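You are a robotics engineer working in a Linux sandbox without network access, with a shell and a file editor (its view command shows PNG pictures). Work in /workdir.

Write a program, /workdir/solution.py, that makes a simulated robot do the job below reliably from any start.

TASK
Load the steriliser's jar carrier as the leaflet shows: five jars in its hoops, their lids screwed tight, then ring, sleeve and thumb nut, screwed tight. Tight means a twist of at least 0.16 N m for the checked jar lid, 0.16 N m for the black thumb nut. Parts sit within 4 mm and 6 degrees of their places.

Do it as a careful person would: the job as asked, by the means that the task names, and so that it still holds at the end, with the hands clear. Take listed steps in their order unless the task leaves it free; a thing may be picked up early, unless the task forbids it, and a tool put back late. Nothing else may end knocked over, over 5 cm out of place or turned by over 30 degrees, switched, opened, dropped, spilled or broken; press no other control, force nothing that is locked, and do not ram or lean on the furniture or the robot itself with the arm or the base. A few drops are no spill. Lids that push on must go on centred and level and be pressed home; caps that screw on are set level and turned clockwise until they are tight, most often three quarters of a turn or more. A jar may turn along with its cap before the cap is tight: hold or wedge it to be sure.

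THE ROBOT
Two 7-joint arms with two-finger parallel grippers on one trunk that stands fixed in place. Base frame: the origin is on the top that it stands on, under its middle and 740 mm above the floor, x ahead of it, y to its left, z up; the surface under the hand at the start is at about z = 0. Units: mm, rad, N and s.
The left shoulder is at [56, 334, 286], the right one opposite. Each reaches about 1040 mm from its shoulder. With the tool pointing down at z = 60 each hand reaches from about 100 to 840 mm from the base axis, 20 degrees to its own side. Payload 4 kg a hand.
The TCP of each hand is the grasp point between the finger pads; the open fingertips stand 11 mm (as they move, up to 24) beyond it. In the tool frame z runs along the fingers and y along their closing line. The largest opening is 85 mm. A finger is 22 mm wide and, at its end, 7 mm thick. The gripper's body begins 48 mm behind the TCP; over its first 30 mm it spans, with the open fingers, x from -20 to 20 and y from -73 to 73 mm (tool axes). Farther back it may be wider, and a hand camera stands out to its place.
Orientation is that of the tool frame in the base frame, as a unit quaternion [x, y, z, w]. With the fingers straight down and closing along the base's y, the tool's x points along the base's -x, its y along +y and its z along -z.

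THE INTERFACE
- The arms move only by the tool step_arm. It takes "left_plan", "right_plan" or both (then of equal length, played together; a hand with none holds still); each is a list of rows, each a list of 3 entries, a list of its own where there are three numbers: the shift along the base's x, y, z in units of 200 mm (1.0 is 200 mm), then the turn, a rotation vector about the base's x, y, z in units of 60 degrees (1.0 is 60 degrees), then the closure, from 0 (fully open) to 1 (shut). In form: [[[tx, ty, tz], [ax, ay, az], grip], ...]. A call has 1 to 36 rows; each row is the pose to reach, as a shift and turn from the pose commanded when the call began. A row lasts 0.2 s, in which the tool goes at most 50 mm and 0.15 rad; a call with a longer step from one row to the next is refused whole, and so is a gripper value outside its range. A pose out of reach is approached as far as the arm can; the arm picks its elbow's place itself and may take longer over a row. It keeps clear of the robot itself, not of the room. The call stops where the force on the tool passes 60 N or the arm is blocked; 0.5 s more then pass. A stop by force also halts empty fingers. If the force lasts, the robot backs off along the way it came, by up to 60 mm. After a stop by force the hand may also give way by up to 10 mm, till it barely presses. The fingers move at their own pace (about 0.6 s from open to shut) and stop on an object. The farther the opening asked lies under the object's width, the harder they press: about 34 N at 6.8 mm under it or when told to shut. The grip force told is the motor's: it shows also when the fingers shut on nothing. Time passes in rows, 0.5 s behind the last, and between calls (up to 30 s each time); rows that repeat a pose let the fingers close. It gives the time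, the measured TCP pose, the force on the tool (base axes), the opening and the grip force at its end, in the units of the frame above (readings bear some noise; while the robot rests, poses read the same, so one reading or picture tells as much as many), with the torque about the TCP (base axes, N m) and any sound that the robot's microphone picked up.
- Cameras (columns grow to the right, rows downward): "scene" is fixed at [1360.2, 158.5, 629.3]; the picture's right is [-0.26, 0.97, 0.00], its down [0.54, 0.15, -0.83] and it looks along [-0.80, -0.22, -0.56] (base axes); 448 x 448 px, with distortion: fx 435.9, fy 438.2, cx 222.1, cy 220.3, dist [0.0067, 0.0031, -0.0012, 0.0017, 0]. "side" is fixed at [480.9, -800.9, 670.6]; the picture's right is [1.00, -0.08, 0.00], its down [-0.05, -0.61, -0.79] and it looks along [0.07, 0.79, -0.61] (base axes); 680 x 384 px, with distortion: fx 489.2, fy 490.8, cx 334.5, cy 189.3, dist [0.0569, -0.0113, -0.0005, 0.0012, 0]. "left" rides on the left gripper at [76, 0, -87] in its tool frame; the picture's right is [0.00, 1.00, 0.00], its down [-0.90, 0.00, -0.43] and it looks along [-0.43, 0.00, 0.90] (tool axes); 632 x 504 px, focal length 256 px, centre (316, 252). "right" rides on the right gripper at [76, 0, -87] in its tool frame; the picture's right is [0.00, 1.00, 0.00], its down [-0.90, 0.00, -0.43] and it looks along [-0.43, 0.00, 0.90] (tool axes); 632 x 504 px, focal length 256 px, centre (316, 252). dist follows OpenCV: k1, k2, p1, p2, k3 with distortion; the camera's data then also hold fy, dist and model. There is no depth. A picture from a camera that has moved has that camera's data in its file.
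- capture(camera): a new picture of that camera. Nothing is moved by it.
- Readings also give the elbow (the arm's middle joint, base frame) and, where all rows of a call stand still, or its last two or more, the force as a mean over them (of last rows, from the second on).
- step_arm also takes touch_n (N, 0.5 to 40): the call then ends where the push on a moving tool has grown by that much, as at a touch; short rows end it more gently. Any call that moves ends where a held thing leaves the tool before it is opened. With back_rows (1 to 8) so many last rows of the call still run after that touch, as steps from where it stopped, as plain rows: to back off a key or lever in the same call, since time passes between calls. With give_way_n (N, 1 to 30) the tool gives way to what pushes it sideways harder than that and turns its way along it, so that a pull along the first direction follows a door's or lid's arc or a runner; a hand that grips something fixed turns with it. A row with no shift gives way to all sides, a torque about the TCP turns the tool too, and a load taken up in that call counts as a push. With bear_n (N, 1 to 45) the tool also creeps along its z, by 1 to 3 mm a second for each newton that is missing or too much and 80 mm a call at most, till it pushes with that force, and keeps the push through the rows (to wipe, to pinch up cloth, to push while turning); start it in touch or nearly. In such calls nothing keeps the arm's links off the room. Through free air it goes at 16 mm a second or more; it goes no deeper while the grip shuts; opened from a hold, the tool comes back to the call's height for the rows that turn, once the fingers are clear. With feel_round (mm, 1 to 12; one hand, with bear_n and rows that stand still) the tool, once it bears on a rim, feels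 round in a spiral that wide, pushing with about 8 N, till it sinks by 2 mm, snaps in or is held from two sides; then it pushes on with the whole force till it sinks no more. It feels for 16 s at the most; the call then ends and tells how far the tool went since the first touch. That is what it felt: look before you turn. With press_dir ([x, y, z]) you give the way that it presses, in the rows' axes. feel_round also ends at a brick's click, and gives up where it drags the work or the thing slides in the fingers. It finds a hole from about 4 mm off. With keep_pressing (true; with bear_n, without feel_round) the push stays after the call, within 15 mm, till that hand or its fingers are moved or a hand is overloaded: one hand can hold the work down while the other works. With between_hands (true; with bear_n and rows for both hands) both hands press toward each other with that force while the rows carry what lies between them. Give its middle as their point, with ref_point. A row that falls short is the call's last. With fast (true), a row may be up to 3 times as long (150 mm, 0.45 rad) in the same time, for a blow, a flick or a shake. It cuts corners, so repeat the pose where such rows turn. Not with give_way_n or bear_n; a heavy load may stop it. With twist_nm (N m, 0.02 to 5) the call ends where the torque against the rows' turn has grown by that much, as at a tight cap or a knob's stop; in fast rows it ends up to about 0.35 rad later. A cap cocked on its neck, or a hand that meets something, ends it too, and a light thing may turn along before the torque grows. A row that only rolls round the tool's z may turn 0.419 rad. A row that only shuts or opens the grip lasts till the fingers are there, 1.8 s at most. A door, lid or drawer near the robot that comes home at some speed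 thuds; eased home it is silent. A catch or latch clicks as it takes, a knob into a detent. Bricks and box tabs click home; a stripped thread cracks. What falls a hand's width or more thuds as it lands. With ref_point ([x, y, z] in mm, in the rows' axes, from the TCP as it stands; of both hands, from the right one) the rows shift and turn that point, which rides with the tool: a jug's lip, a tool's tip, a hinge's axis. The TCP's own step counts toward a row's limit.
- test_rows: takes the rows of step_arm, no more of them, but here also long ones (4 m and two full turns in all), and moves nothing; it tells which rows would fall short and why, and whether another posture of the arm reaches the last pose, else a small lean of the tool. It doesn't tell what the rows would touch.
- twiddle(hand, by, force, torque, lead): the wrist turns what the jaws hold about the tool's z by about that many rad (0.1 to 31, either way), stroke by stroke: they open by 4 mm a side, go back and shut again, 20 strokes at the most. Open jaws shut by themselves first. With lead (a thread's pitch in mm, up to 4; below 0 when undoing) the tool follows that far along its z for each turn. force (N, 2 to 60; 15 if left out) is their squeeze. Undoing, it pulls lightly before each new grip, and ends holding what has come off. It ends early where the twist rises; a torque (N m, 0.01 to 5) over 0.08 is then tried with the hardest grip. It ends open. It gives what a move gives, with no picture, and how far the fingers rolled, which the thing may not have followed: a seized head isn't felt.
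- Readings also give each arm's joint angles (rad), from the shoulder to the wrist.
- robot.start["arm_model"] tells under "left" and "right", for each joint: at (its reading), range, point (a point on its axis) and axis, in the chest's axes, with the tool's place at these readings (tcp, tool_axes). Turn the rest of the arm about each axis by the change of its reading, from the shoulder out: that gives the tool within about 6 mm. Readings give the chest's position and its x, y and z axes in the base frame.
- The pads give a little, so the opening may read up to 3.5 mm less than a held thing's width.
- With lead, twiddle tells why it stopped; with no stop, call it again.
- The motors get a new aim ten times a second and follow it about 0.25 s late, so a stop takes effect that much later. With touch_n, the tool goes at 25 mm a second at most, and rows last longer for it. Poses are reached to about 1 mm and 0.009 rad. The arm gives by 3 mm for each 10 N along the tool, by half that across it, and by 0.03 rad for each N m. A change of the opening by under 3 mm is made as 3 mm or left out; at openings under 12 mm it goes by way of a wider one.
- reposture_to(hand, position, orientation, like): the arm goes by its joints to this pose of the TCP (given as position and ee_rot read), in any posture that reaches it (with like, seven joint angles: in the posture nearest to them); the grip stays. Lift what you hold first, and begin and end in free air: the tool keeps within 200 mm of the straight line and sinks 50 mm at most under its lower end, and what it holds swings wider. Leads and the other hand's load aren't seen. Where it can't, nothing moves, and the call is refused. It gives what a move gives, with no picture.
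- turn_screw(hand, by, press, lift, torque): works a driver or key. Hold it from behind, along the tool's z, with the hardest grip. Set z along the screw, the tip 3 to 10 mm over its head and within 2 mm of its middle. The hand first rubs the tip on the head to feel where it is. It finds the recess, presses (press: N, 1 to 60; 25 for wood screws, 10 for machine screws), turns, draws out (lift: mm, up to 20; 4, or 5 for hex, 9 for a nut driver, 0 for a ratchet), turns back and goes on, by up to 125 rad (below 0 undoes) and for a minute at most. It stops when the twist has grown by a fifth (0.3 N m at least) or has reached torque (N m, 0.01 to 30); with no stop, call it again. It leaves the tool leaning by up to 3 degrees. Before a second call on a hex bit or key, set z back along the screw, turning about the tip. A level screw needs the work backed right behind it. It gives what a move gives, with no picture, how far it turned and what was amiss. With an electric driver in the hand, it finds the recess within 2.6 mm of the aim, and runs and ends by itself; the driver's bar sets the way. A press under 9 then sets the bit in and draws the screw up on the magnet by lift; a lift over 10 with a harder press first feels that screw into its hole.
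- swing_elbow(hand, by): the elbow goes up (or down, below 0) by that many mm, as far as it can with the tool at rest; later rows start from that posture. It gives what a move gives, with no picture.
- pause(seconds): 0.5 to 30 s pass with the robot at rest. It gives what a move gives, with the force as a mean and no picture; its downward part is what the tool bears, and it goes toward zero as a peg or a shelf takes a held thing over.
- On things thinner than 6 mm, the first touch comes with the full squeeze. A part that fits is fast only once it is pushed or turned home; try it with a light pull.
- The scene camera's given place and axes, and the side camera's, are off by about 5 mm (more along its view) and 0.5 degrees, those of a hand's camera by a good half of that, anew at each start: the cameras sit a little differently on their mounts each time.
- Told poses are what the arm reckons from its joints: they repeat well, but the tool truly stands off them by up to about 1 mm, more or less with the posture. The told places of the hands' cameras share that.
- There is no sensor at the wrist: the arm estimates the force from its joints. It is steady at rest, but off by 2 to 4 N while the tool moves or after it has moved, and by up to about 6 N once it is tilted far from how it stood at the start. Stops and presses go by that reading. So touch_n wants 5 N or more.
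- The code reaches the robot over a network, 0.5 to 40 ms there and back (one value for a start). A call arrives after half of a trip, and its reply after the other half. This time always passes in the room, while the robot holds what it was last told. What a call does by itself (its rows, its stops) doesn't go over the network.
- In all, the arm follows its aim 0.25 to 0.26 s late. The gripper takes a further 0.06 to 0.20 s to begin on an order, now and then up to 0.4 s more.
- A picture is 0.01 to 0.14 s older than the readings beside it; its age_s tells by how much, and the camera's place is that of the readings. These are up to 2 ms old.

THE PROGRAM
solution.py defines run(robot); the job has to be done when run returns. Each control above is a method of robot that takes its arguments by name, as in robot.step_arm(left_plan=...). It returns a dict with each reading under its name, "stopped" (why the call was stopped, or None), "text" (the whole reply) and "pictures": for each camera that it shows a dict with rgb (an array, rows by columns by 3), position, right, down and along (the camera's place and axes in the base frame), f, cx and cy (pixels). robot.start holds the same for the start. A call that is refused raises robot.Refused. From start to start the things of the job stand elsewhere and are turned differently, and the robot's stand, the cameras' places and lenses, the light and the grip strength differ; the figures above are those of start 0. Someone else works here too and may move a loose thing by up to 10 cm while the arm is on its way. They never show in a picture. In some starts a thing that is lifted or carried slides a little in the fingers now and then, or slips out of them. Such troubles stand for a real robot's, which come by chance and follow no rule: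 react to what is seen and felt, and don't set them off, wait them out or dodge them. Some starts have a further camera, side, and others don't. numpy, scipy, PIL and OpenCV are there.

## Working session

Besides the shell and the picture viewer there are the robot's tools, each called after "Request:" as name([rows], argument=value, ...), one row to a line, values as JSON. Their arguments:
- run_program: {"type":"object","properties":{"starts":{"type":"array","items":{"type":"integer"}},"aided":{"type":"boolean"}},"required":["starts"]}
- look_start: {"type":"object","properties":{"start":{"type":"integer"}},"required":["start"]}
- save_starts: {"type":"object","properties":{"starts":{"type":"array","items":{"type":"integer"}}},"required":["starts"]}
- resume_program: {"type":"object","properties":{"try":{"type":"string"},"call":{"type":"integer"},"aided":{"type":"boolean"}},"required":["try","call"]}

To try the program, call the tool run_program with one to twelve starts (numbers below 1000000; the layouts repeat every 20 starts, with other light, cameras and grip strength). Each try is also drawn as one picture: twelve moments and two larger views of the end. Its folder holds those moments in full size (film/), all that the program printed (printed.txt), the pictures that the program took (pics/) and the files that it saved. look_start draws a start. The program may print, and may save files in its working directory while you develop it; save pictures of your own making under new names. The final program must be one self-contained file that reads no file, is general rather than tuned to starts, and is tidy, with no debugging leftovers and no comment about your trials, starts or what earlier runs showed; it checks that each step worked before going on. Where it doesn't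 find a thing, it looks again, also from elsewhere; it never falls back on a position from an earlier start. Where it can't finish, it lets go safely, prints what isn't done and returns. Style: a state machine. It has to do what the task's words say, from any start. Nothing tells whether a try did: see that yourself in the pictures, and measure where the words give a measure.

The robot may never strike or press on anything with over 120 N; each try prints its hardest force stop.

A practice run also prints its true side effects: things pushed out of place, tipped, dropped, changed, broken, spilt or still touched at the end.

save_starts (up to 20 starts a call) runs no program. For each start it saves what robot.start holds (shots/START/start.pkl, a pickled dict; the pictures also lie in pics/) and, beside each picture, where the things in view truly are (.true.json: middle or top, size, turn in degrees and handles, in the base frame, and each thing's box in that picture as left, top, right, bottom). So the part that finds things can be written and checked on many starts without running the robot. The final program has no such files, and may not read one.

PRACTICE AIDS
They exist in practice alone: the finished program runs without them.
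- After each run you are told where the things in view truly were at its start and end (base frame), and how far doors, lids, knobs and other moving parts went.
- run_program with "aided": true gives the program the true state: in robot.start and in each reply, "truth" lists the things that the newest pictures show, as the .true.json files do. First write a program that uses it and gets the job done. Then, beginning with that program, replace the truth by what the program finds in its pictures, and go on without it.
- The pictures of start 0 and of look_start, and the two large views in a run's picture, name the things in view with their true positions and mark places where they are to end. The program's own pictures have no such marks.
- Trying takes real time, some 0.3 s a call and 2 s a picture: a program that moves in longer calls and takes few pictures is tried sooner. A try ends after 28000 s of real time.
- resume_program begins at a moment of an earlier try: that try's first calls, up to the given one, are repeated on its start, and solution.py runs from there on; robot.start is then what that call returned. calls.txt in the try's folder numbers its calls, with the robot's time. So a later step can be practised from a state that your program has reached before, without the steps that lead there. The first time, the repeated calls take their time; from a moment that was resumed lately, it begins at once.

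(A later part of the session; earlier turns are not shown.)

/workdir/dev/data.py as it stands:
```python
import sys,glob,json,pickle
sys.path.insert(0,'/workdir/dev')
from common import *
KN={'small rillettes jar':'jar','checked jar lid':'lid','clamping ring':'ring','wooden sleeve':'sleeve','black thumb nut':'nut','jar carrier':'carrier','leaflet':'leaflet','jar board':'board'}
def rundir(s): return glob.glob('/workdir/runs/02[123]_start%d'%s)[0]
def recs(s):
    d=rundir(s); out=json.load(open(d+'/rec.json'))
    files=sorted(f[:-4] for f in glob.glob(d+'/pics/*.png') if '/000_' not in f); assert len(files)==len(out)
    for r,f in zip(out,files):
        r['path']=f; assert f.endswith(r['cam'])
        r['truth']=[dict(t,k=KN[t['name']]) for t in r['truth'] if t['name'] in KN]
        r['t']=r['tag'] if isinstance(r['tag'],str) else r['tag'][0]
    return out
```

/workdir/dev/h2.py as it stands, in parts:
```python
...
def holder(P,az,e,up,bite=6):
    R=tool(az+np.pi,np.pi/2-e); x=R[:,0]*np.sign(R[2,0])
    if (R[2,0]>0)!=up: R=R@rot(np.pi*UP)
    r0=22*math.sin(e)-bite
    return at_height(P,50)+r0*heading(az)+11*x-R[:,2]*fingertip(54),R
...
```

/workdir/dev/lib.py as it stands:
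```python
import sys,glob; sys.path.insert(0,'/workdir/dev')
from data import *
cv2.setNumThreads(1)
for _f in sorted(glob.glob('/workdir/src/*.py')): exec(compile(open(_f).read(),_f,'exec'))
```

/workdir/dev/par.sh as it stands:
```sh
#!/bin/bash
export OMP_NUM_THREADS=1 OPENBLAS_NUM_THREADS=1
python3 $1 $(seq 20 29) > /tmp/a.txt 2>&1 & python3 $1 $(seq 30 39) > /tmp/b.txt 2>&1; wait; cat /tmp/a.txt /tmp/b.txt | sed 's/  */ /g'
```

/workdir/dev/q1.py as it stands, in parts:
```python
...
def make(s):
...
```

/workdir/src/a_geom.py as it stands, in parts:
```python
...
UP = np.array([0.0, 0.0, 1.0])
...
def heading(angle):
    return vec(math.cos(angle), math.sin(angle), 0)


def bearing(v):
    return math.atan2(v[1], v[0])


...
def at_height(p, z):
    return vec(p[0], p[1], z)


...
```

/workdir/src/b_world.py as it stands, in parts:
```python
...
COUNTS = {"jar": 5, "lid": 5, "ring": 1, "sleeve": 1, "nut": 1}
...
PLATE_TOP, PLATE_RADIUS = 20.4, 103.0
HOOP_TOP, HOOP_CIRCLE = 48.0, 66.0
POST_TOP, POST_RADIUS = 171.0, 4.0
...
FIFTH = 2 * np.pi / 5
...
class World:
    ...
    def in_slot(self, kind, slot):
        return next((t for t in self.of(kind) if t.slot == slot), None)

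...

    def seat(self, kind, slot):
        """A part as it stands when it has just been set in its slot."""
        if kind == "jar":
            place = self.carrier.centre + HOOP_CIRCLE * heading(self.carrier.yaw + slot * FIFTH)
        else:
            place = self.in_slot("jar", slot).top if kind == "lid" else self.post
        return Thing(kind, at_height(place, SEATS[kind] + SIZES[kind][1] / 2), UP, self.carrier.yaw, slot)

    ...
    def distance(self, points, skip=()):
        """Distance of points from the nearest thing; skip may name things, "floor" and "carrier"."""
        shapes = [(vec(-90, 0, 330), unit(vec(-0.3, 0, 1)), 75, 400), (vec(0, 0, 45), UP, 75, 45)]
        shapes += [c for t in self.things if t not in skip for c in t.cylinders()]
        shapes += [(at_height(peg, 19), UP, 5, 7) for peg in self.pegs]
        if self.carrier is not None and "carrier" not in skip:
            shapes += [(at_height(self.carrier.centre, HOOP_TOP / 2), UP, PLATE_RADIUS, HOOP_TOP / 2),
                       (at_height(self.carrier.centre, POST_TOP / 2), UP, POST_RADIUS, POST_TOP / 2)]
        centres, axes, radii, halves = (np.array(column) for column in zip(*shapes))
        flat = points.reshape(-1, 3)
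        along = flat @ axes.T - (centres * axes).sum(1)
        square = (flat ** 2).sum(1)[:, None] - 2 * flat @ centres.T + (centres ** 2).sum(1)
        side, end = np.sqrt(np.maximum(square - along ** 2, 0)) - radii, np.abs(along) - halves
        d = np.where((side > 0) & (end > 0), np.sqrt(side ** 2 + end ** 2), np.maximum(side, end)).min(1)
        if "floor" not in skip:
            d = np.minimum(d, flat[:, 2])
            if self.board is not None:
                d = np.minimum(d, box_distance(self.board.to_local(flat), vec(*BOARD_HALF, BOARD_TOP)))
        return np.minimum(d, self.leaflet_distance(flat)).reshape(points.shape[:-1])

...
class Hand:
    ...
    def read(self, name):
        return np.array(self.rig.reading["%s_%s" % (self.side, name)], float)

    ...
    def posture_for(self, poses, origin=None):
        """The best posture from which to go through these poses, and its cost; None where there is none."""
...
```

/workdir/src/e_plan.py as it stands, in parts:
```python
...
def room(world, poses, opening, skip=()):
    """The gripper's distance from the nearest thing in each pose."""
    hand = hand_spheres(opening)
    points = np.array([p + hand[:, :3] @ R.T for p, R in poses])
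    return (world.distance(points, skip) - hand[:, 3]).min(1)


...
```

```bash
cd /workdir && python3 - <<'E'
s=open('src/b_world.py').read()
old="""            shapes += [(at_height(self.carrier.centre, HOOP_TOP / 2), UP, PLATE_RADIUS, HOOP_TOP / 2),
                       (at_height(self.carrier.centre, POST_TOP / 2), UP, POST_RADIUS, POST_TOP / 2)]
"""
new="""            standing = [(self.carrier.centre, PLATE_RADIUS, PLATE_TOP), (self.carrier.centre, POST_RADIUS, POST_TOP)]
            standing += [(self.hoop(slot), HOOP_RADIUS, HOOP_TOP) for slot in range(COUNTS["jar"])]
            shapes += [(at_height(place, top / 2), UP, radius, top / 2) for place, radius, top in standing]
"""
assert old in s; s=s.replace(old,new)
s=s.replace("HOOP_TOP, HOOP_CIRCLE = 48.0, 66.0","HOOP_TOP, HOOP_RADIUS, HOOP_CIRCLE = 48.0, 33.0, 66.0")
s=s.replace("""    def seat(self, kind, slot):""","""    def hoop(self, slot):
        return self.carrier.centre + HOOP_CIRCLE * heading(self.carrier.yaw + slot * FIFTH)

    def seat(self, kind, slot):""").replace("            place = self.carrier.centre + HOOP_CIRCLE * heading(self.carrier.yaw + slot * FIFTH)\n","            place = self.hoop(slot)\n")
open('src/b_world.py','w').write(s)
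E
head -12 dev/ds.py | cut -c1-200
cat > dev/h3.py <<'E'
exec(open('/workdir/dev/h2.py').read().split("if __name__")[0])
for s in map(int,sys.argv[1:]):
    s%=20
    if s in (4,7,8,10,11,12,16): continue
    w,rig=make(s)
    w.things=[t for t in w.things if t.kind not in('jar','lid')]
    for k in range(5): w.things.append(w.seat('jar',k))
    for k in range(5): l=w.seat('lid',k); l.centre[2]=83; w.things.append(l)
    line='%2d c(%.0f,%.0f):'%(s,*w.carrier.centre[:2])
    for k in range(5):
        jar=w.in_slot('jar',k); rad=bearing(jar.centre-w.carrier.centre); line+=' | %.0f'%np.degrees(rad); n=0
        for e in (10,14,20,25,30,35,40,45,50,55):
            t=''
            for H in rig.hands:
              for up in True,False:
                ok=[]
                for d in range(-80,81,5):
                    p,R=holder(jar.centre,rad+np.radians(d),np.radians(e),up)
                    poses=[(p-60*R[:,2]+UP*10,R),(p,R)]
                    if room(w,poses,62,[jar]).min()<1.5: continue
                    if H.posture_for(poses)[0] is not None: ok.append(d)
                if ok: t+=' %s%s%d..%d'%(H.side[0],'^' if up else 'v',ok[0],ok[-1])
            if t:
                line+=' e%d%s'%(e,t); n+=1
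                if e<=14 or n==2: break
    print(line,flush=True)
E
dev/par.sh dev/h3.py
```

```text
exec(open('/workdir/dev/lib.py').read())
def mounts(s): return pickle.load(open('/workdir/v/mount%d.pkl'%s,'rb'))
def tthing(t): 
    th=Thing(t['k'],t['centre']); th.centre[2]=np.mean(t['foot_top_z']); th.true_tilt=t['tilt']; th.tyaw=t['yaw']
    if t['tilt']>60: th.axis=heading(np.radians(t['yaw']-90))
    return th
def close(s,kind=None):
    R=recs(s); M=mounts(s)
    for a,b in zip(R,R[1:]):
        if a['t']=='far' and b['t']=='near' and kind in (None,a['tag'][1]):
            c=[t for t in b['truth']+a['truth'] if t['k']==a['tag'][1]]
            t=min(c,key=lambda t:gap(t['centre'],a['tag'][2]))
Traceback (most recent call last):
 File "/workdir/dev/h3.py", line 1, in <module>
 exec(open('/workdir/dev/h2.py').read().split("if __name__")[0])
 ~~~~^^^^^^^^^^^^^^^^^^^^^^^^^^^^^^^^^^^^^^^^^^^^^^^^^^^^^^^^^^^
 File "<string>", line 1
 exec(open('/workdir/dev/q1.py').read().split("
 ^
SyntaxError: unterminated string literal (detected at line 1)
Traceback (most recent call last):
 File "/workdir/dev/h3.py", line 1, in <module>
 exec(open('/workdir/dev/h2.py').read().split("if __name__")[0])
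 ~~~~^^^^^^^^^^^^^^^^^^^^^^^^^^^^^^^^^^^^^^^^^^^^^^^^^^^^^^^^^^^
 File "<string>", line 1
 exec(open('/workdir/dev/q1.py').read().split("
 ^
SyntaxError: unterminated string literal (detected at line 1)
```

```bash
cd /workdir && cat dev/lib.py | head -5 | cut -c1-200; sed -i '1s/.*/exec(open("\/workdir\/dev\/h2.py").read().split("\\nif __na"+"me")[0])/' dev/h3.py; dev/par.sh dev/h3.py
```

```text
import sys,glob; sys.path.insert(0,'/workdir/dev')
from data import *
cv2.setNumThreads(1)
for _f in sorted(glob.glob('/workdir/src/*.py')): exec(compile(open(_f).read(),_f,'exec'))
 0 c(463,-11): | 135 e35 lv40..45 r^40..45 rv40..45 e40 l^-45..45 lv-45..45 r^30..45 rv30..45 | -153 e10 l^-10..0 r^45..45 | -81 e10 r^-40..35 | -9 e10 r^-45..-45 | 63 e10 l^-5..20
 1 c(534,60): | 135 e30 lv-45..-45 e35 l^-45..-40 lv-45..-40 | -153 e10 l^-5..20 r^-10..45 | -81 e10 r^-45..25 | -9 e40 r^-45..-45 rv-45..-45 e45 r^-45..-45 rv-45..-45 | 63 e10 l^5..35
 2 c(497,-46): | -179 e25 l^45..45 lv45..45 e30 l^45..45 lv45..45 | -107 e10 r^-15..45 | -35 e10 r^-45..-25 | 37 e10 l^20..45 | 109 e10 l^-30..10
 3 c(502,23): | 134 e35 l^45..45 lv45..45 r^40..45 rv40..45 e40 l^-45..45 lv-45..45 r^30..45 rv30..45 | -154 e10 l^-5..10 r^-10..45 | -82 e10 r^-45..30 | -10 e20 r^-45..-45 e25 r^-45..-45 rv-45..-45 | 62 e10 l^5..20
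 5 c(431,-47): | 136 e30 l^-45..-45 lv-45..-45 e35 l^-45..-35 lv-45..-35 r^-35..-35 rv-35..-35 | -152 e10 l^-15..-10 r^45..45 | -80 e10 r^-40..40 | -8 e10 r^-45..-40 | 64 e10 l^0..20
 6 c(485,-130): | 180 e30 l^-45..-45 lv-45..-45 e35 l^-45..-35 lv-45..-35 | -108 e10 r^-20..45 | -36 e10 r^-45..-25 | 36 e10 l^20..45 | 108 e10 l^-45..15
 9 c(506,-103): | -135 e40 l^-45..-40 lv-45..-40 r^40..45 rv40..45 e45 l^-45..-25 lv-45..-35 r^25..45 rv35..45 | -63 e10 r^-30..-5 | 9 e30 l^45..45 lv45..45 e35 l^45..45 lv45..45 | 81 e10 l^-30..45 | 153 e10 l^-45..0
13 c(485,-30): | 180 e30 r^-45..-45 rv-45..-45 e35 l^45..45 lv45..45 r^-45..-35 rv-45..-35 | -108 e10 r^-15..45 | -36 e10 r^-45..-20 | 36 e10 l^20..45 | 108 e10 l^-30..10
14 c(463,-10): | 135 e25 l^-45..-45 lv-45..-45 e30 l^-45..-40 lv-45..-40 | -153 e10 l^-10..-5 r^45..45 | -81 e10 r^-40..35 | -9 e10 r^-45..-45 | 63 e10 l^10..25
15 c(487,-123): | 180 e40 l^-45..-35 lv-45..-40 r^-45..-40 rv-45..-40 e45 l^-45..45 lv-45..45 r^-45..-20 rv-45..-30 | -108 e10 r^-20..45 | -36 e10 r^-45..-25 | 36 e10 l^20..45 | 108 e10 l^-30..5
17 c(522,23): | -47 e10 r^-45..-10 | 25 e25 l^45..45 e30 l^40..45 lv40..45 | 97 e10 l^-20..0 | 169 e10 l^35..45 r^30..35 | -119 e10 l^-45..-30 r^-5..45
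18 c(428,25): | 135 e35 r^45..45 rv45..45 e40 l^-45..-40 lv-45..-45 r^35..45 rv40..45 | -153 e14 l^-5..-5 | -81 e10 r^-35..45 | -9 e10 r^-45..-35 | 63 e10 l^-10..25
19 c(463,-10): | 135 e30 lv40..45 r^35..45 rv35..45 e35 lv40..45 r^30..45 rv25..45 | -153 e10 r^45..45 | -81 e10 r^-40..35 | -9 e10 r^-45..-45 | 63 e10 l^10..25
```

```bash
cd /workdir; ls; wc -l src/*.py dev/*.py; cat src/a_geom.py
```

```text
dev
pics
runs
shots
solution.py
src
start0
v
   162 src/a_geom.py
   516 src/b_world.py
   207 src/c_view.py
   399 src/d_find.py
   252 src/e_plan.py
   421 src/f_job.py
    17 dev/b1.py
    26 dev/b2.py
     6 dev/b3.py
    14 dev/c1.py
    21 dev/c2.py
    22 dev/c3.py
    26 dev/common.py
    10 dev/crop.py
    15 dev/crop2.py
    13 dev/data.py
    13 dev/ds.py
    25 dev/e1.py
    35 dev/e2.py
    11 dev/e3.py
     7 dev/f1.py
    27 dev/h1.py
    38 dev/h2.py
    26 dev/h3.py
    24 dev/k0.py
     4 dev/lib.py
    68 dev/log.py
     7 dev/m1.py
    11 dev/m2.py
    18 dev/map.py
    46 dev/mock.py
    15 dev/mont.py
     7 dev/off.py
    17 dev/p1.py
    17 dev/p2.py
    19 dev/p3.py
    43 dev/q1.py
     9 dev/q2.py
    19 dev/q3.py
    15 dev/rel.py
     8 dev/t1.py
    10 dev/t2.py
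    13 dev/tl.py
     9 dev/truth.py
    12 dev/v1.py
     9 dev/v2.py
    15 dev/v3.py
    30 dev/x10.py
    21 dev/x11.py
    11 dev/x12.py
    44 dev/x13.py
    52 dev/x2.py
    30 dev/x3.py
    42 dev/x4.py
    15 dev/x5.py
    16 dev/x6.py
    42 dev/x7.py
    38 dev/x8.py
    41 dev/x9.py
    44 dev/xa.py
    32 dev/xlib.py
    66 dev/y1.py
  3248 total
import itertools
import math

import cv2
import numpy as np
from scipy import ndimage, sparse
from scipy.optimize import least_squares
from scipy.sparse.csgraph import dijkstra
from scipy.spatial.transform import Rotation

# ---------------------------------------------------------------- geometry

UP = np.array([0.0, 0.0, 1.0])
FINGERS_DOWN = np.diag([-1.0, 1.0, -1.0])
LENS = np.array([76.0, 0.0, -87.0])
LENS_AXES = np.array([[0, -0.9022, -0.4313], [1, 0, 0], [0, -0.4313, 0.9022]])


def vec(*values):
    return np.array(values, float)


def unit(v):
    return np.asarray(v, float) / max(np.linalg.norm(v), 1e-12)


def norm(v):
    return float(np.linalg.norm(v))


def rot(rotvec):
    return Rotation.from_rotvec(rotvec).as_matrix()


def rotvec(matrix):
    return Rotation.from_matrix(matrix).as_rotvec()


def heading(angle):
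    return vec(math.cos(angle), math.sin(angle), 0)


def bearing(v):
    return math.atan2(v[1], v[0])


def wrap(angle):
    return (angle + np.pi) % (2 * np.pi) - np.pi


def at_height(p, z):
    return vec(p[0], p[1], z)


def gap(a, b):
    """Distance between two places as seen from above."""
    return math.hypot(a[0] - b[0], a[1] - b[1])


def angle_between(a, b):
    return math.acos(float(np.clip(unit(a) @ unit(b), -1, 1)))


def swing(a, b):
    """The smallest rotation that takes direction a to direction b."""
    axis = np.cross(a, b)
    if norm(axis) < 1e-9:
        return np.eye(3) if np.dot(a, b) > 0 else rot(np.pi * across(a)[0])
    return rot(unit(axis) * angle_between(a, b))


def across(axis):
    """Two unit vectors at right angles to an axis and to each other."""
    u = unit(np.cross(axis, UP if abs(unit(axis)[2]) < 0.9 else vec(0, -1, 0)))
    return u, np.cross(unit(axis), u)


def tool(yaw, pitch=0.0):
    """Fingers down with the camera looking along yaw; pitch lifts the fingertips that way."""
    return rot(yaw * UP) @ rot(vec(0, -pitch, 0)) @ FINGERS_DOWN


def skew(v):
    return np.array([[0, -v[2], v[1]], [v[2], 0, -v[0]], [-v[1], v[0], 0]], float)


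class Chain:
    """Kinematics of one seven-joint arm, for many postures at once."""

    def __init__(self, model, chest):
        self.low, self.high = np.array(model["range"]).T
        self.axes = np.array([unit(a) for a in model["axis"]])
        self.points = np.array(model["point"]) + chest
        self.tcp = np.array(model["tcp"]) + chest
        self.frame = Rotation.from_matrix(np.array(model["tool_axes"]).T).as_matrix()
        p, R, points, axes = self.forward(-np.array(model["at"]))
        self.tcp, self.frame, self.points, self.axes = p[0], R[0], points[0], axes[0]
        self.shoulder = at_height(self.points[0], self.points[1][2])
        self.upper, self.fore = np.diff(self.points[[1, 3, 5], 2])
        self.hand = self.tcp[2] - self.points[5][2]
        self.signs = np.sign(self.axes.sum(1))

    def forward(self, q):
        """Tool place and axes, and a point and direction on each joint's axis."""
        q = np.atleast_2d(q)
        R, t = np.tile(np.eye(3), (len(q), 1, 1)), np.zeros((len(q), 3))
        points, axes = np.empty((len(q), 7, 3)), np.empty((len(q), 7, 3))
        sin, cos = np.sin(q)[:, :, None, None], np.cos(q)[:, :, None, None]
        for i in range(7):
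            points[:, i], axes[:, i] = R @ self.points[i] + t, R @ self.axes[i]
            K = skew(self.axes[i])
            R = R @ (np.eye(3) + sin[:, i] * K + (1 - cos[:, i]) * (K @ K))
            t = points[:, i] - R @ self.points[i]
        return R @ self.tcp + t, R @ self.frame, points, axes

    def refine(self, q, p, R, rounds=8):
        """The postures nearest to q that reach the pose, and which of them truly do."""
        q = np.atleast_2d(q).copy()
        for i in range(rounds + 1):
            tcp, frame, points, axes = self.forward(q)
            turn = Rotation.from_matrix(R @ frame.transpose(0, 2, 1)).as_rotvec()
            miss = np.hstack([(p - tcp) / 300, turn])
            good = np.abs(miss).max(1) < 2e-4
            if good.all() or i == rounds:
                break
            J = np.concatenate([np.cross(axes, tcp[:, None] - points) / 300, axes], axis=2)
            step = (J @ np.linalg.solve(J.transpose(0, 2, 1) @ J + 1e-5 * np.eye(6), miss[..., None]))[..., 0]
            q += step * np.minimum(1, 0.5 / np.maximum(np.abs(step).max(1, keepdims=True), 1e-9))
        return q, good

    def slack(self, q):
        """How far the nearest joint is from its end."""
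        return np.minimum(q - self.low, self.high - q).min(-1)

    def postures(self, p, R, swivels=np.radians(np.arange(-90, 91, 15))):
        """Postures that reach the pose, with the elbow swung to several places."""
        reach = p - self.hand * R[:, 2] - self.shoulder
        d = norm(reach)
        if not 235 < d < self.upper + self.fore - 4:
            return np.empty((0, 7))
        line = reach / d
        high = unit(UP - line[2] * line)
        along = (d * d + self.upper ** 2 - self.fore ** 2) / (2 * d)
        out = math.sqrt(self.upper ** 2 - along ** 2)
        upper = (along * line + out * (np.cos(swivels)[:, None] * high
                                       + np.sin(swivels)[:, None] * np.cross(line, high))) / self.upper
        fore = (reach - self.upper * upper) / self.fore
        hinge = np.cross(upper, fore)
        hinge /= np.linalg.norm(hinge, axis=1, keepdims=True)
        first = euler_zyz(np.stack([np.cross(hinge, upper), hinge, upper], axis=2))
        last = euler_zyz(np.stack([np.cross(hinge, fore), hinge, fore], axis=1) @ R @ self.frame.T)
        bend = np.arccos(np.clip((upper * fore).sum(1), -1, 1))
        q = np.column_stack([first, bend, last])
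        leaning_back = q * vec(1, -1, 1, 1, 1, 1, 1) + vec(np.pi, 0, np.pi, 0, 0, 0, 0)
        q = np.where((np.abs(q[:, 2]) > 2.4)[:, None], leaning_back, q)
        q, good = self.refine(wrap(q * self.signs), p, R)
        return q[good & (self.slack(q) > 0.04)]


def euler_zyz(R):
    return np.column_stack([np.arctan2(R[:, 1, 2], R[:, 0, 2]), np.arccos(np.clip(R[:, 2, 2], -1, 1)),
                            np.arctan2(R[:, 2, 1], -R[:, 2, 0])])
```

```bash
cd /workdir; cat src/b_world.py
```

```text
# ---------------------------------------------------------------- the things and the room they take

SIZES = {"jar": (27.0, 66.0), "lid": (26.0, 10.5), "ring": (74.0, 22.0), "sleeve": (10.0, 40.0), "nut": (16.0, 17.0),
         "post": (4.0, 20.0)}
COUNTS = {"jar": 5, "lid": 5, "ring": 1, "sleeve": 1, "nut": 1}
HUB_RADIUS, RING_THICKNESS = 11.0, 3.0
BOARD_TOP, BOARD_HALF = 12.0, vec(345, 170)
PLATE_TOP, PLATE_RADIUS = 20.4, 103.0
HOOP_TOP, HOOP_RADIUS, HOOP_CIRCLE = 48.0, 33.0, 66.0
POST_TOP, POST_RADIUS = 171.0, 4.0
SEATS = {"jar": PLATE_TOP, "lid": 80.3, "ring": 88.3, "sleeve": 110.3, "nut": 159.0}
ENTRIES = {"jar": HOOP_TOP, "lid": 86.4, "ring": POST_TOP, "sleeve": POST_TOP, "nut": POST_TOP}
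SCREWED_DOWN = {"lid": 77.8, "nut": 150.6}
LEAFLET_SIZE = vec(420, 193, 265)
EASY_REACH = 695.0
FIFTH = 2 * np.pi / 5


class Trouble(Exception):
    """A step did not work out."""


class Thing:
    """A round part: its middle, its axis (foot to top), its turn about the vertical and its slot in the carrier."""

    def __init__(self, kind, centre, axis=UP, spin=0.0, slot=None):
        self.kind, self.centre, self.axis, self.spin = kind, np.array(centre, float), unit(axis), spin
        self.radius, self.height = SIZES[kind]
        self.slot, self.tight = slot, False

    def __repr__(self):
        return "%s at (%.1f, %.1f, %.1f), tilted %.0f deg" % (self.kind, *self.centre, math.degrees(self.tilt))

    @property
    def fitted(self):
        return self.slot is not None

    @property
    def flat(self):
        return self.kind in ("lid", "nut", "ring")

    @property
    def tilt(self):
        return angle_between(self.axis, UP)

    @property
    def look(self):
        return "lying " + self.kind if self.tilt > 1.1 and self.kind in ("jar", "sleeve") else self.kind

    @property
    def top(self):
        return self.centre + self.axis * self.height / 2

    @property
    def foot(self):
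        return self.centre - self.axis * self.height / 2

    @property
    def grip_width(self):
        return 2 * (HUB_RADIUS if self.kind == "ring" else self.radius)

    def moved(self, R, shift):
        spin = bearing(swing(UP, R @ self.axis).T @ R @ swing(UP, self.axis) @ heading(self.spin))
        return Thing(self.kind, R @ self.centre + shift, R @ self.axis, spin)

    def held_from(self, pose):
        """The same thing in the frame of a tool pose."""
        return self.moved(pose[1].T, -pose[1].T @ pose[0])

    def adopt(self, other):
        self.centre, self.axis, self.spin = other.centre, other.axis, other.spin

    def cylinders(self):
        if self.kind != "ring":
            return [(self.centre, self.axis, self.radius, self.height / 2)]
        return [(self.centre, self.axis, HUB_RADIUS, self.height / 2),
                (self.foot + self.axis * RING_THICKNESS / 2, self.axis, self.radius, RING_THICKNESS / 2)]

    def shell(self):
        """Points on the outside, for clearance checks."""
        rims = [circle(c + a * h * end, a, r, 12 if r < 40 else 30)
                for c, a, r, h in self.cylinders() for end in ((-1, 0, 1) if h > 10 else (-1, 1))]
        return np.vstack(rims + [self.foot[None]])


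def circle(centre, axis, radius, count):
    u, v = across(axis)
    t = np.arange(count)[:, None] * 2 * np.pi / count
    return centre + radius * (np.cos(t) * u + np.sin(t) * v)


class Flat:
    """The place and turn of something that stands level: carrier, board or leaflet."""

    def __init__(self, x, y, yaw):
        self.centre, self.yaw = vec(x, y, 0), float(yaw)

    def __repr__(self):
        return "(%.1f, %.1f), turned %.1f deg" % (*self.centre[:2], math.degrees(self.yaw))

    def to_base(self, local):
        return np.asarray(local) @ rot(self.yaw * UP).T + self.centre

    def to_local(self, points):
        return (np.asarray(points) - self.centre) @ rot(self.yaw * UP)


def box_distance(local, half):
    d = np.abs(local) - half
    return np.linalg.norm(np.maximum(d, 0), axis=-1) + np.minimum(d.max(-1), 0)


class World:
    """What is known of the table."""

    def __init__(self):
        self.things = []
        self.carrier = self.post = self.board = self.leaflet = None
        self.pegs = []

    def of(self, kind, fitted=None):
        return [t for t in self.things if t.kind == kind and fitted in (None, t.fitted)]

    def fitted(self):
        return [t for t in self.things if t.fitted]

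    def in_slot(self, kind, slot):
        return next((t for t in self.of(kind) if t.slot == slot), None)

    def free_slots(self, kind):
        return [slot for slot in range(COUNTS[kind]) if self.in_slot(kind, slot) is None]

    def hoop(self, slot):
        return self.carrier.centre + HOOP_CIRCLE * heading(self.carrier.yaw + slot * FIFTH)

    def seat(self, kind, slot):
        """A part as it stands when it has just been set in its slot."""
        if kind == "jar":
            place = self.hoop(slot)
        else:
            place = self.in_slot("jar", slot).top if kind == "lid" else self.post
        return Thing(kind, at_height(place, SEATS[kind] + SIZES[kind][1] / 2), UP, self.carrier.yaw, slot)

    def covered(self, thing):
        """Whether a fitted part lies under a later one."""
        later = list(COUNTS)[list(COUNTS).index(thing.kind) + 1:]
        return bool(later) and self.in_slot(later[0], thing.slot if thing.kind == "jar" else 0) is not None

    def ring_turn(self, ring):
        """How far the ring's spokes are turned from the hoops."""
        return wrap(5 * (ring.spin - self.carrier.yaw)) / 5

    def within_board(self, p):
        """How far a place lies inside the board's edge; below zero outside."""
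        return -float(box_distance(self.board.to_local(p)[:2], BOARD_HALF))

    def floor(self, p):
        return BOARD_TOP if self.within_board(p) > 0 else 0.0

    def distance(self, points, skip=()):
        """Distance of points from the nearest thing; skip may name things, "floor" and "carrier"."""
        shapes = [(vec(-90, 0, 330), unit(vec(-0.3, 0, 1)), 75, 400), (vec(0, 0, 45), UP, 75, 45)]
        shapes += [c for t in self.things if t not in skip for c in t.cylinders()]
        shapes += [(at_height(peg, 19), UP, 5, 7) for peg in self.pegs]
        if self.carrier is not None and "carrier" not in skip:
            standing = [(self.carrier.centre, PLATE_RADIUS, PLATE_TOP), (self.carrier.centre, POST_RADIUS, POST_TOP)]
            standing += [(self.hoop(slot), HOOP_RADIUS, HOOP_TOP) for slot in range(COUNTS["jar"])]
            shapes += [(at_height(place, top / 2), UP, radius, top / 2) for place, radius, top in standing]
        centres, axes, radii, halves = (np.array(column) for column in zip(*shapes))
        flat = points.reshape(-1, 3)
        along = flat @ axes.T - (centres * axes).sum(1)
        square = (flat ** 2).sum(1)[:, None] - 2 * flat @ centres.T + (centres ** 2).sum(1)
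        side, end = np.sqrt(np.maximum(square - along ** 2, 0)) - radii, np.abs(along) - halves
        d = np.where((side > 0) & (end > 0), np.sqrt(side ** 2 + end ** 2), np.maximum(side, end)).min(1)
        if "floor" not in skip:
            d = np.minimum(d, flat[:, 2])
            if self.board is not None:
                d = np.minimum(d, box_distance(self.board.to_local(flat), vec(*BOARD_HALF, BOARD_TOP)))
        return np.minimum(d, self.leaflet_distance(flat)).reshape(points.shape[:-1])

    def relief(self, places, reach, skip=()):
        """Height of the highest thing within reach of each place."""
        places = np.pad(places[..., :2], [(0, 0)] * (places.ndim - 1) + [(0, 1)])
        discs = [(vec(60, 330, 0), 65, 400), (vec(60, -330, 0), 65, 400), (vec(0, 0, 0), 90, 400),
                 (self.carrier.centre, PLATE_RADIUS, HOOP_TOP), (self.carrier.centre, POST_RADIUS, POST_TOP)]
        discs += [(peg, 5, 26) for peg in self.pegs]
        for centre, axis, radius, half in [c for t in self.things if t not in skip for c in t.cylinders()]:
            lean = math.hypot(*axis[:2])
            discs.append((centre, math.hypot(radius, half * lean), centre[2] + half * abs(axis[2]) + radius * lean))
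        height = np.where(box_distance(self.board.to_local(places)[..., :2], BOARD_HALF) < reach, BOARD_TOP, 0.0)
        for centre, radius, top in discs:
            near = np.linalg.norm(places[..., :2] - centre[:2], axis=-1) < radius + reach
            height = np.where(near, np.maximum(height, top), height)
        near = box_distance(self.leaflet.to_local(places)[..., :2], LEAFLET_SIZE[:2] / 2) < reach + 25
        return np.where(near, LEAFLET_SIZE[2], height)

    def low_way(self, start, goal, reach, skip, shoulder, cell=10.0):
        """A way, as seen from above, that keeps over low ground, over the board and within an arm's reach."""
        low = np.minimum(start, goal)[:2] - 260
        count = ((np.maximum(start, goal)[:2] + 260 - low) / cell).astype(int)
        places = low + cell * np.stack(np.indices(count), axis=-1)
        inside = -box_distance(self.board.to_local(np.pad(places, ((0, 0), (0, 0), (0, 1))))[..., :2], BOARD_HALF)
        toll = 1 + np.clip(1 - inside / 50, 0, 3) + np.maximum(self.relief(places, reach + 7, skip) - 14, 0) / 6
        farthest = max(EASY_REACH, gap(start, shoulder), gap(goal, shoulder))
        toll += np.maximum(np.linalg.norm(places - shoulder[:2], axis=-1) - farthest, 0)
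        index = np.arange(toll.size).reshape(toll.shape)[2:-2, 2:-2].ravel()
        hops = [(0, 1), (1, 0), (1, 1), (1, -1), (1, 2), (1, -2), (2, 1), (2, -1)]
        ends = np.concatenate([index + i * count[1] + j for i, j in hops])
        lengths = np.repeat([math.hypot(*hop) for hop in hops], len(index))
        index = np.tile(index, len(hops))
        graph = sparse.csr_matrix((lengths * (toll.flat[index] + toll.flat[ends]), (index, ends)), (toll.size,) * 2)
        first, last = (np.ravel_multi_index(np.round((p[:2] - low) / cell).astype(int), count) for p in (start, goal))
        before = dijkstra(graph, False, first, return_predecessors=True)[1]
        nodes = [last]
        while nodes[-1] != first:
            nodes.append(before[nodes[-1]])
        way = np.vstack([start[:2], places.reshape(-1, 2)[nodes[-2:0:-1]], goal[:2]])
        way[1:-1] = ndimage.uniform_filter1d(way, 3, axis=0)[1:-1]
        return way

    def leaflet_distance(self, points):
        """The leaflet leans back towards its +y; until it is found it may be anywhere."""
        _, depth, height = LEAFLET_SIZE
        if self.leaflet is None:
            return points[:, 2] - height + 10
        local = self.leaflet.to_local(points) - UP * height / 2
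        face = local @ unit(vec(0, -height, depth))
        return np.maximum(box_distance(local, LEAFLET_SIZE / 2), face) - 6


# ---------------------------------------------------------------- the arms

FULL_OPENING = 85.0


def fingertip(opening):
    """How far the fingertips stand beyond the TCP."""
    return float(np.interp(opening, [0, 20, 32, 52, 60, 72, 85], [24, 24, 23.3, 20.5, 18.7, 15.4, 11]))


def hand_spheres(opening):
    """Spheres (x, y, z, radius) in the tool frame that cover the gripper."""
    y, tip, shut = opening / 2, fingertip(opening), 1 - opening / FULL_OPENING
    half = [(x, y + out, tip - back, 0) for x in (-11, 0, 11)
            for out, back in ((0, 0), (7, 0), (0, 12), (12, 10), (0, 25), (13, 24), (0, 38), (14, 38))]
    outer = np.linspace(vec(y + 24, tip - 54), vec(62 - 7 * shut ** 2, -88 + 23 * shut), 4)
    inner = np.linspace(vec(y + 8, tip - 48), vec(13, -82), 4)
    half += [(x, a, b, 10) for x in (-8, 8) for a, b in np.vstack([outer, inner])]
    half += [(0, 10, -66, 18), (0, 28, -82, 20), (-42, 4, -92, 15), (-42, 4, -110, 15), (58, 24, -153, 25)]
    half += [(27 * math.cos(a), 27 * math.sin(a), -108, 13) for a in np.radians([22, 67, 112, 157])]
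    middle = [(82, 0, -99, 20), (52, 0, -114, 11), (58, 0, -153, 25)]
    middle += [(0, 0, z, 41) for z in (-135, -170, -205, -240, -275)]
    return np.vstack([half, np.array(half) * vec(1, -1, 1, 1), middle])


def link_spheres(points):
    """Centres and radii of spheres that cover the links, from the foot to the wrist."""
    shoulder, elbow, wrist = points[:, 1], points[:, 3], points[:, 5]
    foot = points[:, 0] * vec(1, 1, 0)
    centres = [foot + UP * z for z in (25, 70, 115, 160, 205)] + [shoulder]
    centres += [shoulder + (elbow - shoulder) * k / 7 for k in range(1, 8)]
    centres += [elbow + (wrist - elbow) * k / 6 for k in range(1, 7)]
    radii = vec(58, 58, 56, 56, 62, 80, 70, 60, 54, 54, 58, 66, 76, 64, 54, 48, 48, 52, 60)
    return np.stack(centres, axis=1), radii


def between(start, end, count):
    """Evenly spaced poses after start, up to end."""
    turn = rotvec(end[1] @ start[1].T)
    return [(start[0] + (end[0] - start[0]) * k / count, rot(turn * k / count) @ start[1])
            for k in range(1, count + 1)]


def steps_between(start, end, shift, turn):
    return int(max(norm(end[0] - start[0]) / shift, norm(rotvec(end[1] @ start[1].T)) / turn)) + 1


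class Rig:
    """The robot with its newest reading."""

    def __init__(self, robot, world):
        self.robot, self.world, self.reading = robot, world, robot.start
        self.hands = [Hand(self, "left"), Hand(self, "right")]

    def call(self, name, **arguments):
        try:
            reply = getattr(self.robot, name)(**arguments)
        except self.robot.Refused as refusal:
            raise Trouble("%s was refused: %s" % (name, refusal))
        self.reading = {**self.reading, **reply}
        return reply


class Hand:
    """One arm: where it can go without touching anything, and moving it there."""

    def __init__(self, rig, side):
        self.rig, self.world, self.side = rig, rig.world, side
        self.chain = Chain(rig.reading["arm_model"][side], np.array(rig.reading["chest position"]))
        self.aim, self.asked = self.pose, self.opening
        self.load = self.held = None
        self.mount = np.zeros(6)
        way = 1 if side == "left" else -1
        self.parked = min(self.chain.postures(vec(300, 520 * way, 400), tool(-0.6 * way)), key=lambda q: abs(q[2]))
        self.random = np.random.default_rng(0)

    def read(self, name):
        return np.array(self.rig.reading["%s_%s" % (self.side, name)], float)

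    @property
    def pose(self):
        return self.read("position"), Rotation.from_quat(self.read("ee_rot")).as_matrix()

    @property
    def joints(self):
        return self.read("joint angles")

    @property
    def opening(self):
        return float(self.read("gripper_width"))

    @property
    def push(self):
        return float(self.read("wrist_force")[2])

    @property
    def twist(self):
        return float(self.read("torque")[2])

    @property
    def carried(self):
        return self.held.moved(self.pose[1], self.pose[0])

    def take(self, thing):
        """Notes that the fingers have closed on a thing, which centres it between them."""
        self.load, self.held = thing, thing.held_from(self.pose)
        spin = self.carried.spin
        self.held.centre[1], self.held.axis = 0, unit(self.held.axis * (1, 0, 1))
        self.held = Thing(thing.kind, self.carried.centre, self.carried.axis, spin).held_from(self.pose)

    def grips(self, thing):
        """Whether the fingers press on something as wide as this thing."""
        return self.read("gripper_force") > 10 and -8 < self.opening - thing.grip_width < 4

    def look(self):
        return View(self.rig.call("capture", camera=self.side)["pictures"][self.side], self.mount, self.opening)

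    @property
    def other(self):
        return next(hand for hand in self.rig.hands if hand is not self)

    def spheres(self, q, opening=None):
        p, R, points, _ = self.chain.forward(q)
        hand = hand_spheres(self.opening if opening is None else opening)
        links, radii = link_spheres(points)
        return p[:, None] + hand[:, :3] @ R.transpose(0, 2, 1), hand[:, 3], links, radii

    def link_room(self, q, beside=None):
        """Room from the arm's links to the things and to the robot itself, the other arm being parked or beside."""
        hand, hand_radii, links, radii = self.spheres(q)
        room = (self.world.distance(links[:, 6:]) - radii[6:]).min(1)
        big = hand_radii >= 15
        moving, moving_radii = np.hstack([links[:, 6:], hand[:, big]]), np.r_[radii[6:], hand_radii[big]]
        own = np.linalg.norm(moving[:, 11:, None] - links[:, None, :8], axis=-1) - moving_radii[11:, None] - radii[:8]
        theirs, _, their_links, _ = self.other.spheres(self.other.parked if beside is None else beside)
        fixed = np.vstack([their_links[0], theirs[0, big]])
        fixed_radii = np.r_[radii[:6] - 10, radii[6:] + 25, hand_radii[big] + 25]
        apart = np.linalg.norm(moving[:, :, None] - fixed, axis=-1) - moving_radii[:, None] - fixed_radii
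        return np.minimum(room, np.minimum(own.min((1, 2)) + 10, apart.min((1, 2))))

    def travel_room(self, q):
        """Room of the whole arm with its load."""
        p, R, _, _ = self.chain.forward(q)
        hand = hand_spheres(self.opening)
        if self.load is not None:
            hand = np.vstack([hand, np.pad(self.held.shell(), ((0, 0), (0, 1)))])
        points = p[:, None] + hand[:, :3] @ R.transpose(0, 2, 1)
        room = (self.world.distance(points, [self.load]) - hand[:, 3]).min(1)
        return np.minimum(room, self.link_room(q, self.other.joints))

    def follow(self, q, poses):
        """Of postures at the first pose, those that get along straight lines through the others."""
        start = q = q[self.link_room(q) > 6] if len(q) else q
        slack = self.chain.slack(q)
        for a, b in zip(poses, poses[1:]):
            for p, R in between(a, b, steps_between(a, b, 60, 0.5)):
                if not len(q):
                    break
                q, good = self.chain.refine(q, p, R)
                good &= (self.chain.slack(q) > 0.1) & (q[:, 3] > 0.3) & (self.link_room(q) > 6)
                start, q, slack = start[good], q[good], np.minimum(slack, self.chain.slack(q))[good]
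        return start, slack

    def posture_for(self, poses, origin=None):
        """The best posture from which to go through these poses, and its cost; None where there is none."""
        q, slack = self.follow(self.chain.postures(*poses[0]), poses)
        if not len(q):
            return None, math.inf
        origin = self.joints if origin is None else origin
        change = np.abs(q - origin)
        cost = (change.max(1) + 0.15 * change.sum(1) + 0.8 * np.abs(q[:, 2]) + 6 * np.maximum(0.3 - slack, 0)
                + 3 * np.maximum(0.7 - q[:, 3], 0) + np.maximum(50 - self.link_room(q), 0) / 25)
        return q[cost.argmin()], float(cost.min())

    def trace(self, poses, **stops):
        """Passes through poses, one in each row; tells whether a stop that was asked for ended that."""
        grip = float(np.clip(1 - self.asked / FULL_OPENING, 0, 1))
        for first in range(0, len(poses), 36):
            part, (p, R) = poses[first:first + 36], self.aim
            rows = [[((q - p) / 200).tolist(), (rotvec(S @ R.T) / (np.pi / 3)).tolist(), grip] for q, S in part]
            stopped = self.rig.call("step_arm", **{self.side + "_plan": rows}, **stops)["stopped"]
            missed = norm(self.pose[0] - part[-1][0]) > 3 or norm(rotvec(self.pose[1] @ part[-1][1].T)) > 0.04
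            self.aim = self.pose if stopped or "bear_n" in stops or (missed and not stops) else part[-1]
            if not stops and (stopped or missed) or self.load is not None and "left the tool" in (stopped or ""):
                raise Trouble("the %s hand did not get where it was sent (%s)" % (self.side, stopped))
            if stopped:
                return True
        return False

    def line(self, p=None, R=None, opening=None, pace=45.0, turn=0.14, dwell=0, **stops):
        goal = (self.aim[0] if p is None else np.array(p, float), self.aim[1] if R is None else R)
        self.asked = self.asked if opening is None else float(np.clip(opening, 0, FULL_OPENING))
        return self.trace(between(self.aim, goal, steps_between(self.aim, goal, pace, turn)) + [goal] * dwell, **stops)

    def set_opening(self, opening):
        self.line(opening=opening, dwell=1)

    def free_between(self, a, b, room):
        """Whether the way keeps the wanted room, or near its two ends at least the room that there is."""
        count = int(np.abs(b - a).max() / 0.12 + np.abs(b - a)[:4].max() / 0.03) + 2
        q = np.linspace(a, b, count)
        moved = np.linalg.norm(self.chain.forward(q)[0][:, None] - room[0], axis=-1)
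        needed = np.minimum(room[2], (room[1] + 0.025 * min(room[2], 6) * moved).min(1))
        return all((self.travel_room(q[i::4]) >= needed[i::4]).all() for i in range(min(4, count)))

    def raised(self, q, lift):
        """A posture like q with the hand higher, or as much of that as the arm allows."""
        p, R, _, _ = self.chain.forward(q)
        up, good = self.chain.refine(q, p[0] + UP * lift, R[0], 14)
        if good[0] and self.chain.slack(up)[0] > 0.08 and up[0, 3] > 0.25:
            return up[0]
        return q - vec(0, np.sign(q[1]) * lift / max(gap(p[0], self.chain.shoulder), 300), 0, 0, 0, 0, 0)

    def route(self, goal, margin):
        """Postures to pass on a free way to the goal posture."""
        start = self.joints
        ends = np.array([start, goal])
        room = (self.chain.forward(ends)[0], self.travel_room(ends) - (1 if margin > 2 else 5), margin)
        if room[1][1] < -4 * (margin <= 2):
            return None

        def shortened(way):
            if not all(self.free_between(a, b, room) for a, b in zip(way, way[1:]) if a is not b):
                return None
            kept = [way[0]]
            for here, after in zip(way[1:], way[2:]):
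                if not self.free_between(kept[-1], after, room):
                    kept.append(here)
            return kept[1:] + [goal]

        if self.free_between(start, goal, room):
            return [goal]
        heights = room[0][:, 2]
        for level in sorted(set(heights.max() + vec(0, 45, 100)) | {240, 300, 370, 440}):
            tops = [self.raised(q, level - z) if level > z + 10 else q for q, z in zip((start, goal), heights)]
            way = shortened([start, *tops, goal])
            if way:
                return way
        for _ in range(80):
            tops = [self.raised(q, self.random.uniform(20, 300)) for q in (start, goal)]
            middle = (tops[0] + tops[1]) / 2 + self.random.normal(size=7) * vec(0.4, 0.3, 0.4, 0.3, 0.3, 0.3, 0.6)
            if self.chain.slack(middle) > 0.1 and middle[3] > 0.3 and self.travel_room(middle)[0] > margin:
                way = shortened([start, tops[0], middle, tops[1], goal])
                if way:
                    return way
        return None

    def travel(self, goal):
        """Goes to a posture through free air, in pieces short enough to be followed as planned."""
        way = self.route(goal, 25) or self.route(goal, 14) or self.route(goal, 6) or self.route(goal, 1)
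        if way is None:
            raise Trouble("the %s arm has no free way" % self.side)
        for q in way:
            start = self.joints
            if np.abs(q - start).max() < 0.01:
                continue
            for piece in np.linspace(start, q, self.pieces(start, q) + 1)[1:]:
                p, R, _, _ = self.chain.forward(piece)
                stopped = self.rig.call("reposture_to", hand=self.side, position=p[0].tolist(), like=piece.tolist(),
                                        orientation=Rotation.from_matrix(R[0]).as_quat().tolist())["stopped"]
                self.aim = (p[0], R[0])
                if stopped or norm(self.pose[0] - p[0]) > 4:
                    self.aim = self.pose
                    raise Trouble("the %s arm was held up on its way (%s)" % (self.side, stopped))

    def pieces(self, a, b):
        for count in range(1, 6):
            path = self.chain.forward(np.linspace(a, b, 8 * count + 1))[0]
            parts = [path[8 * i:8 * i + 9] for i in range(count)]
            if all(np.linalg.norm(part - np.linspace(part[0], part[-1], 9), axis=1).max() < 130
                   and part[:, 2].min() > min(part[0, 2], part[-1, 2]) - 30 for part in parts):
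                return count
        return 6

    def park(self):
        if np.abs(self.joints - self.parked).max() > 0.1:
            self.travel(self.parked)

    def go(self, poses):
        """Goes to the first of these poses in a posture from which the others can be reached."""
        q, _ = self.posture_for(poses)
        if q is None:
            raise Trouble("the %s hand cannot reach there" % self.side)
        self.travel(q)
```

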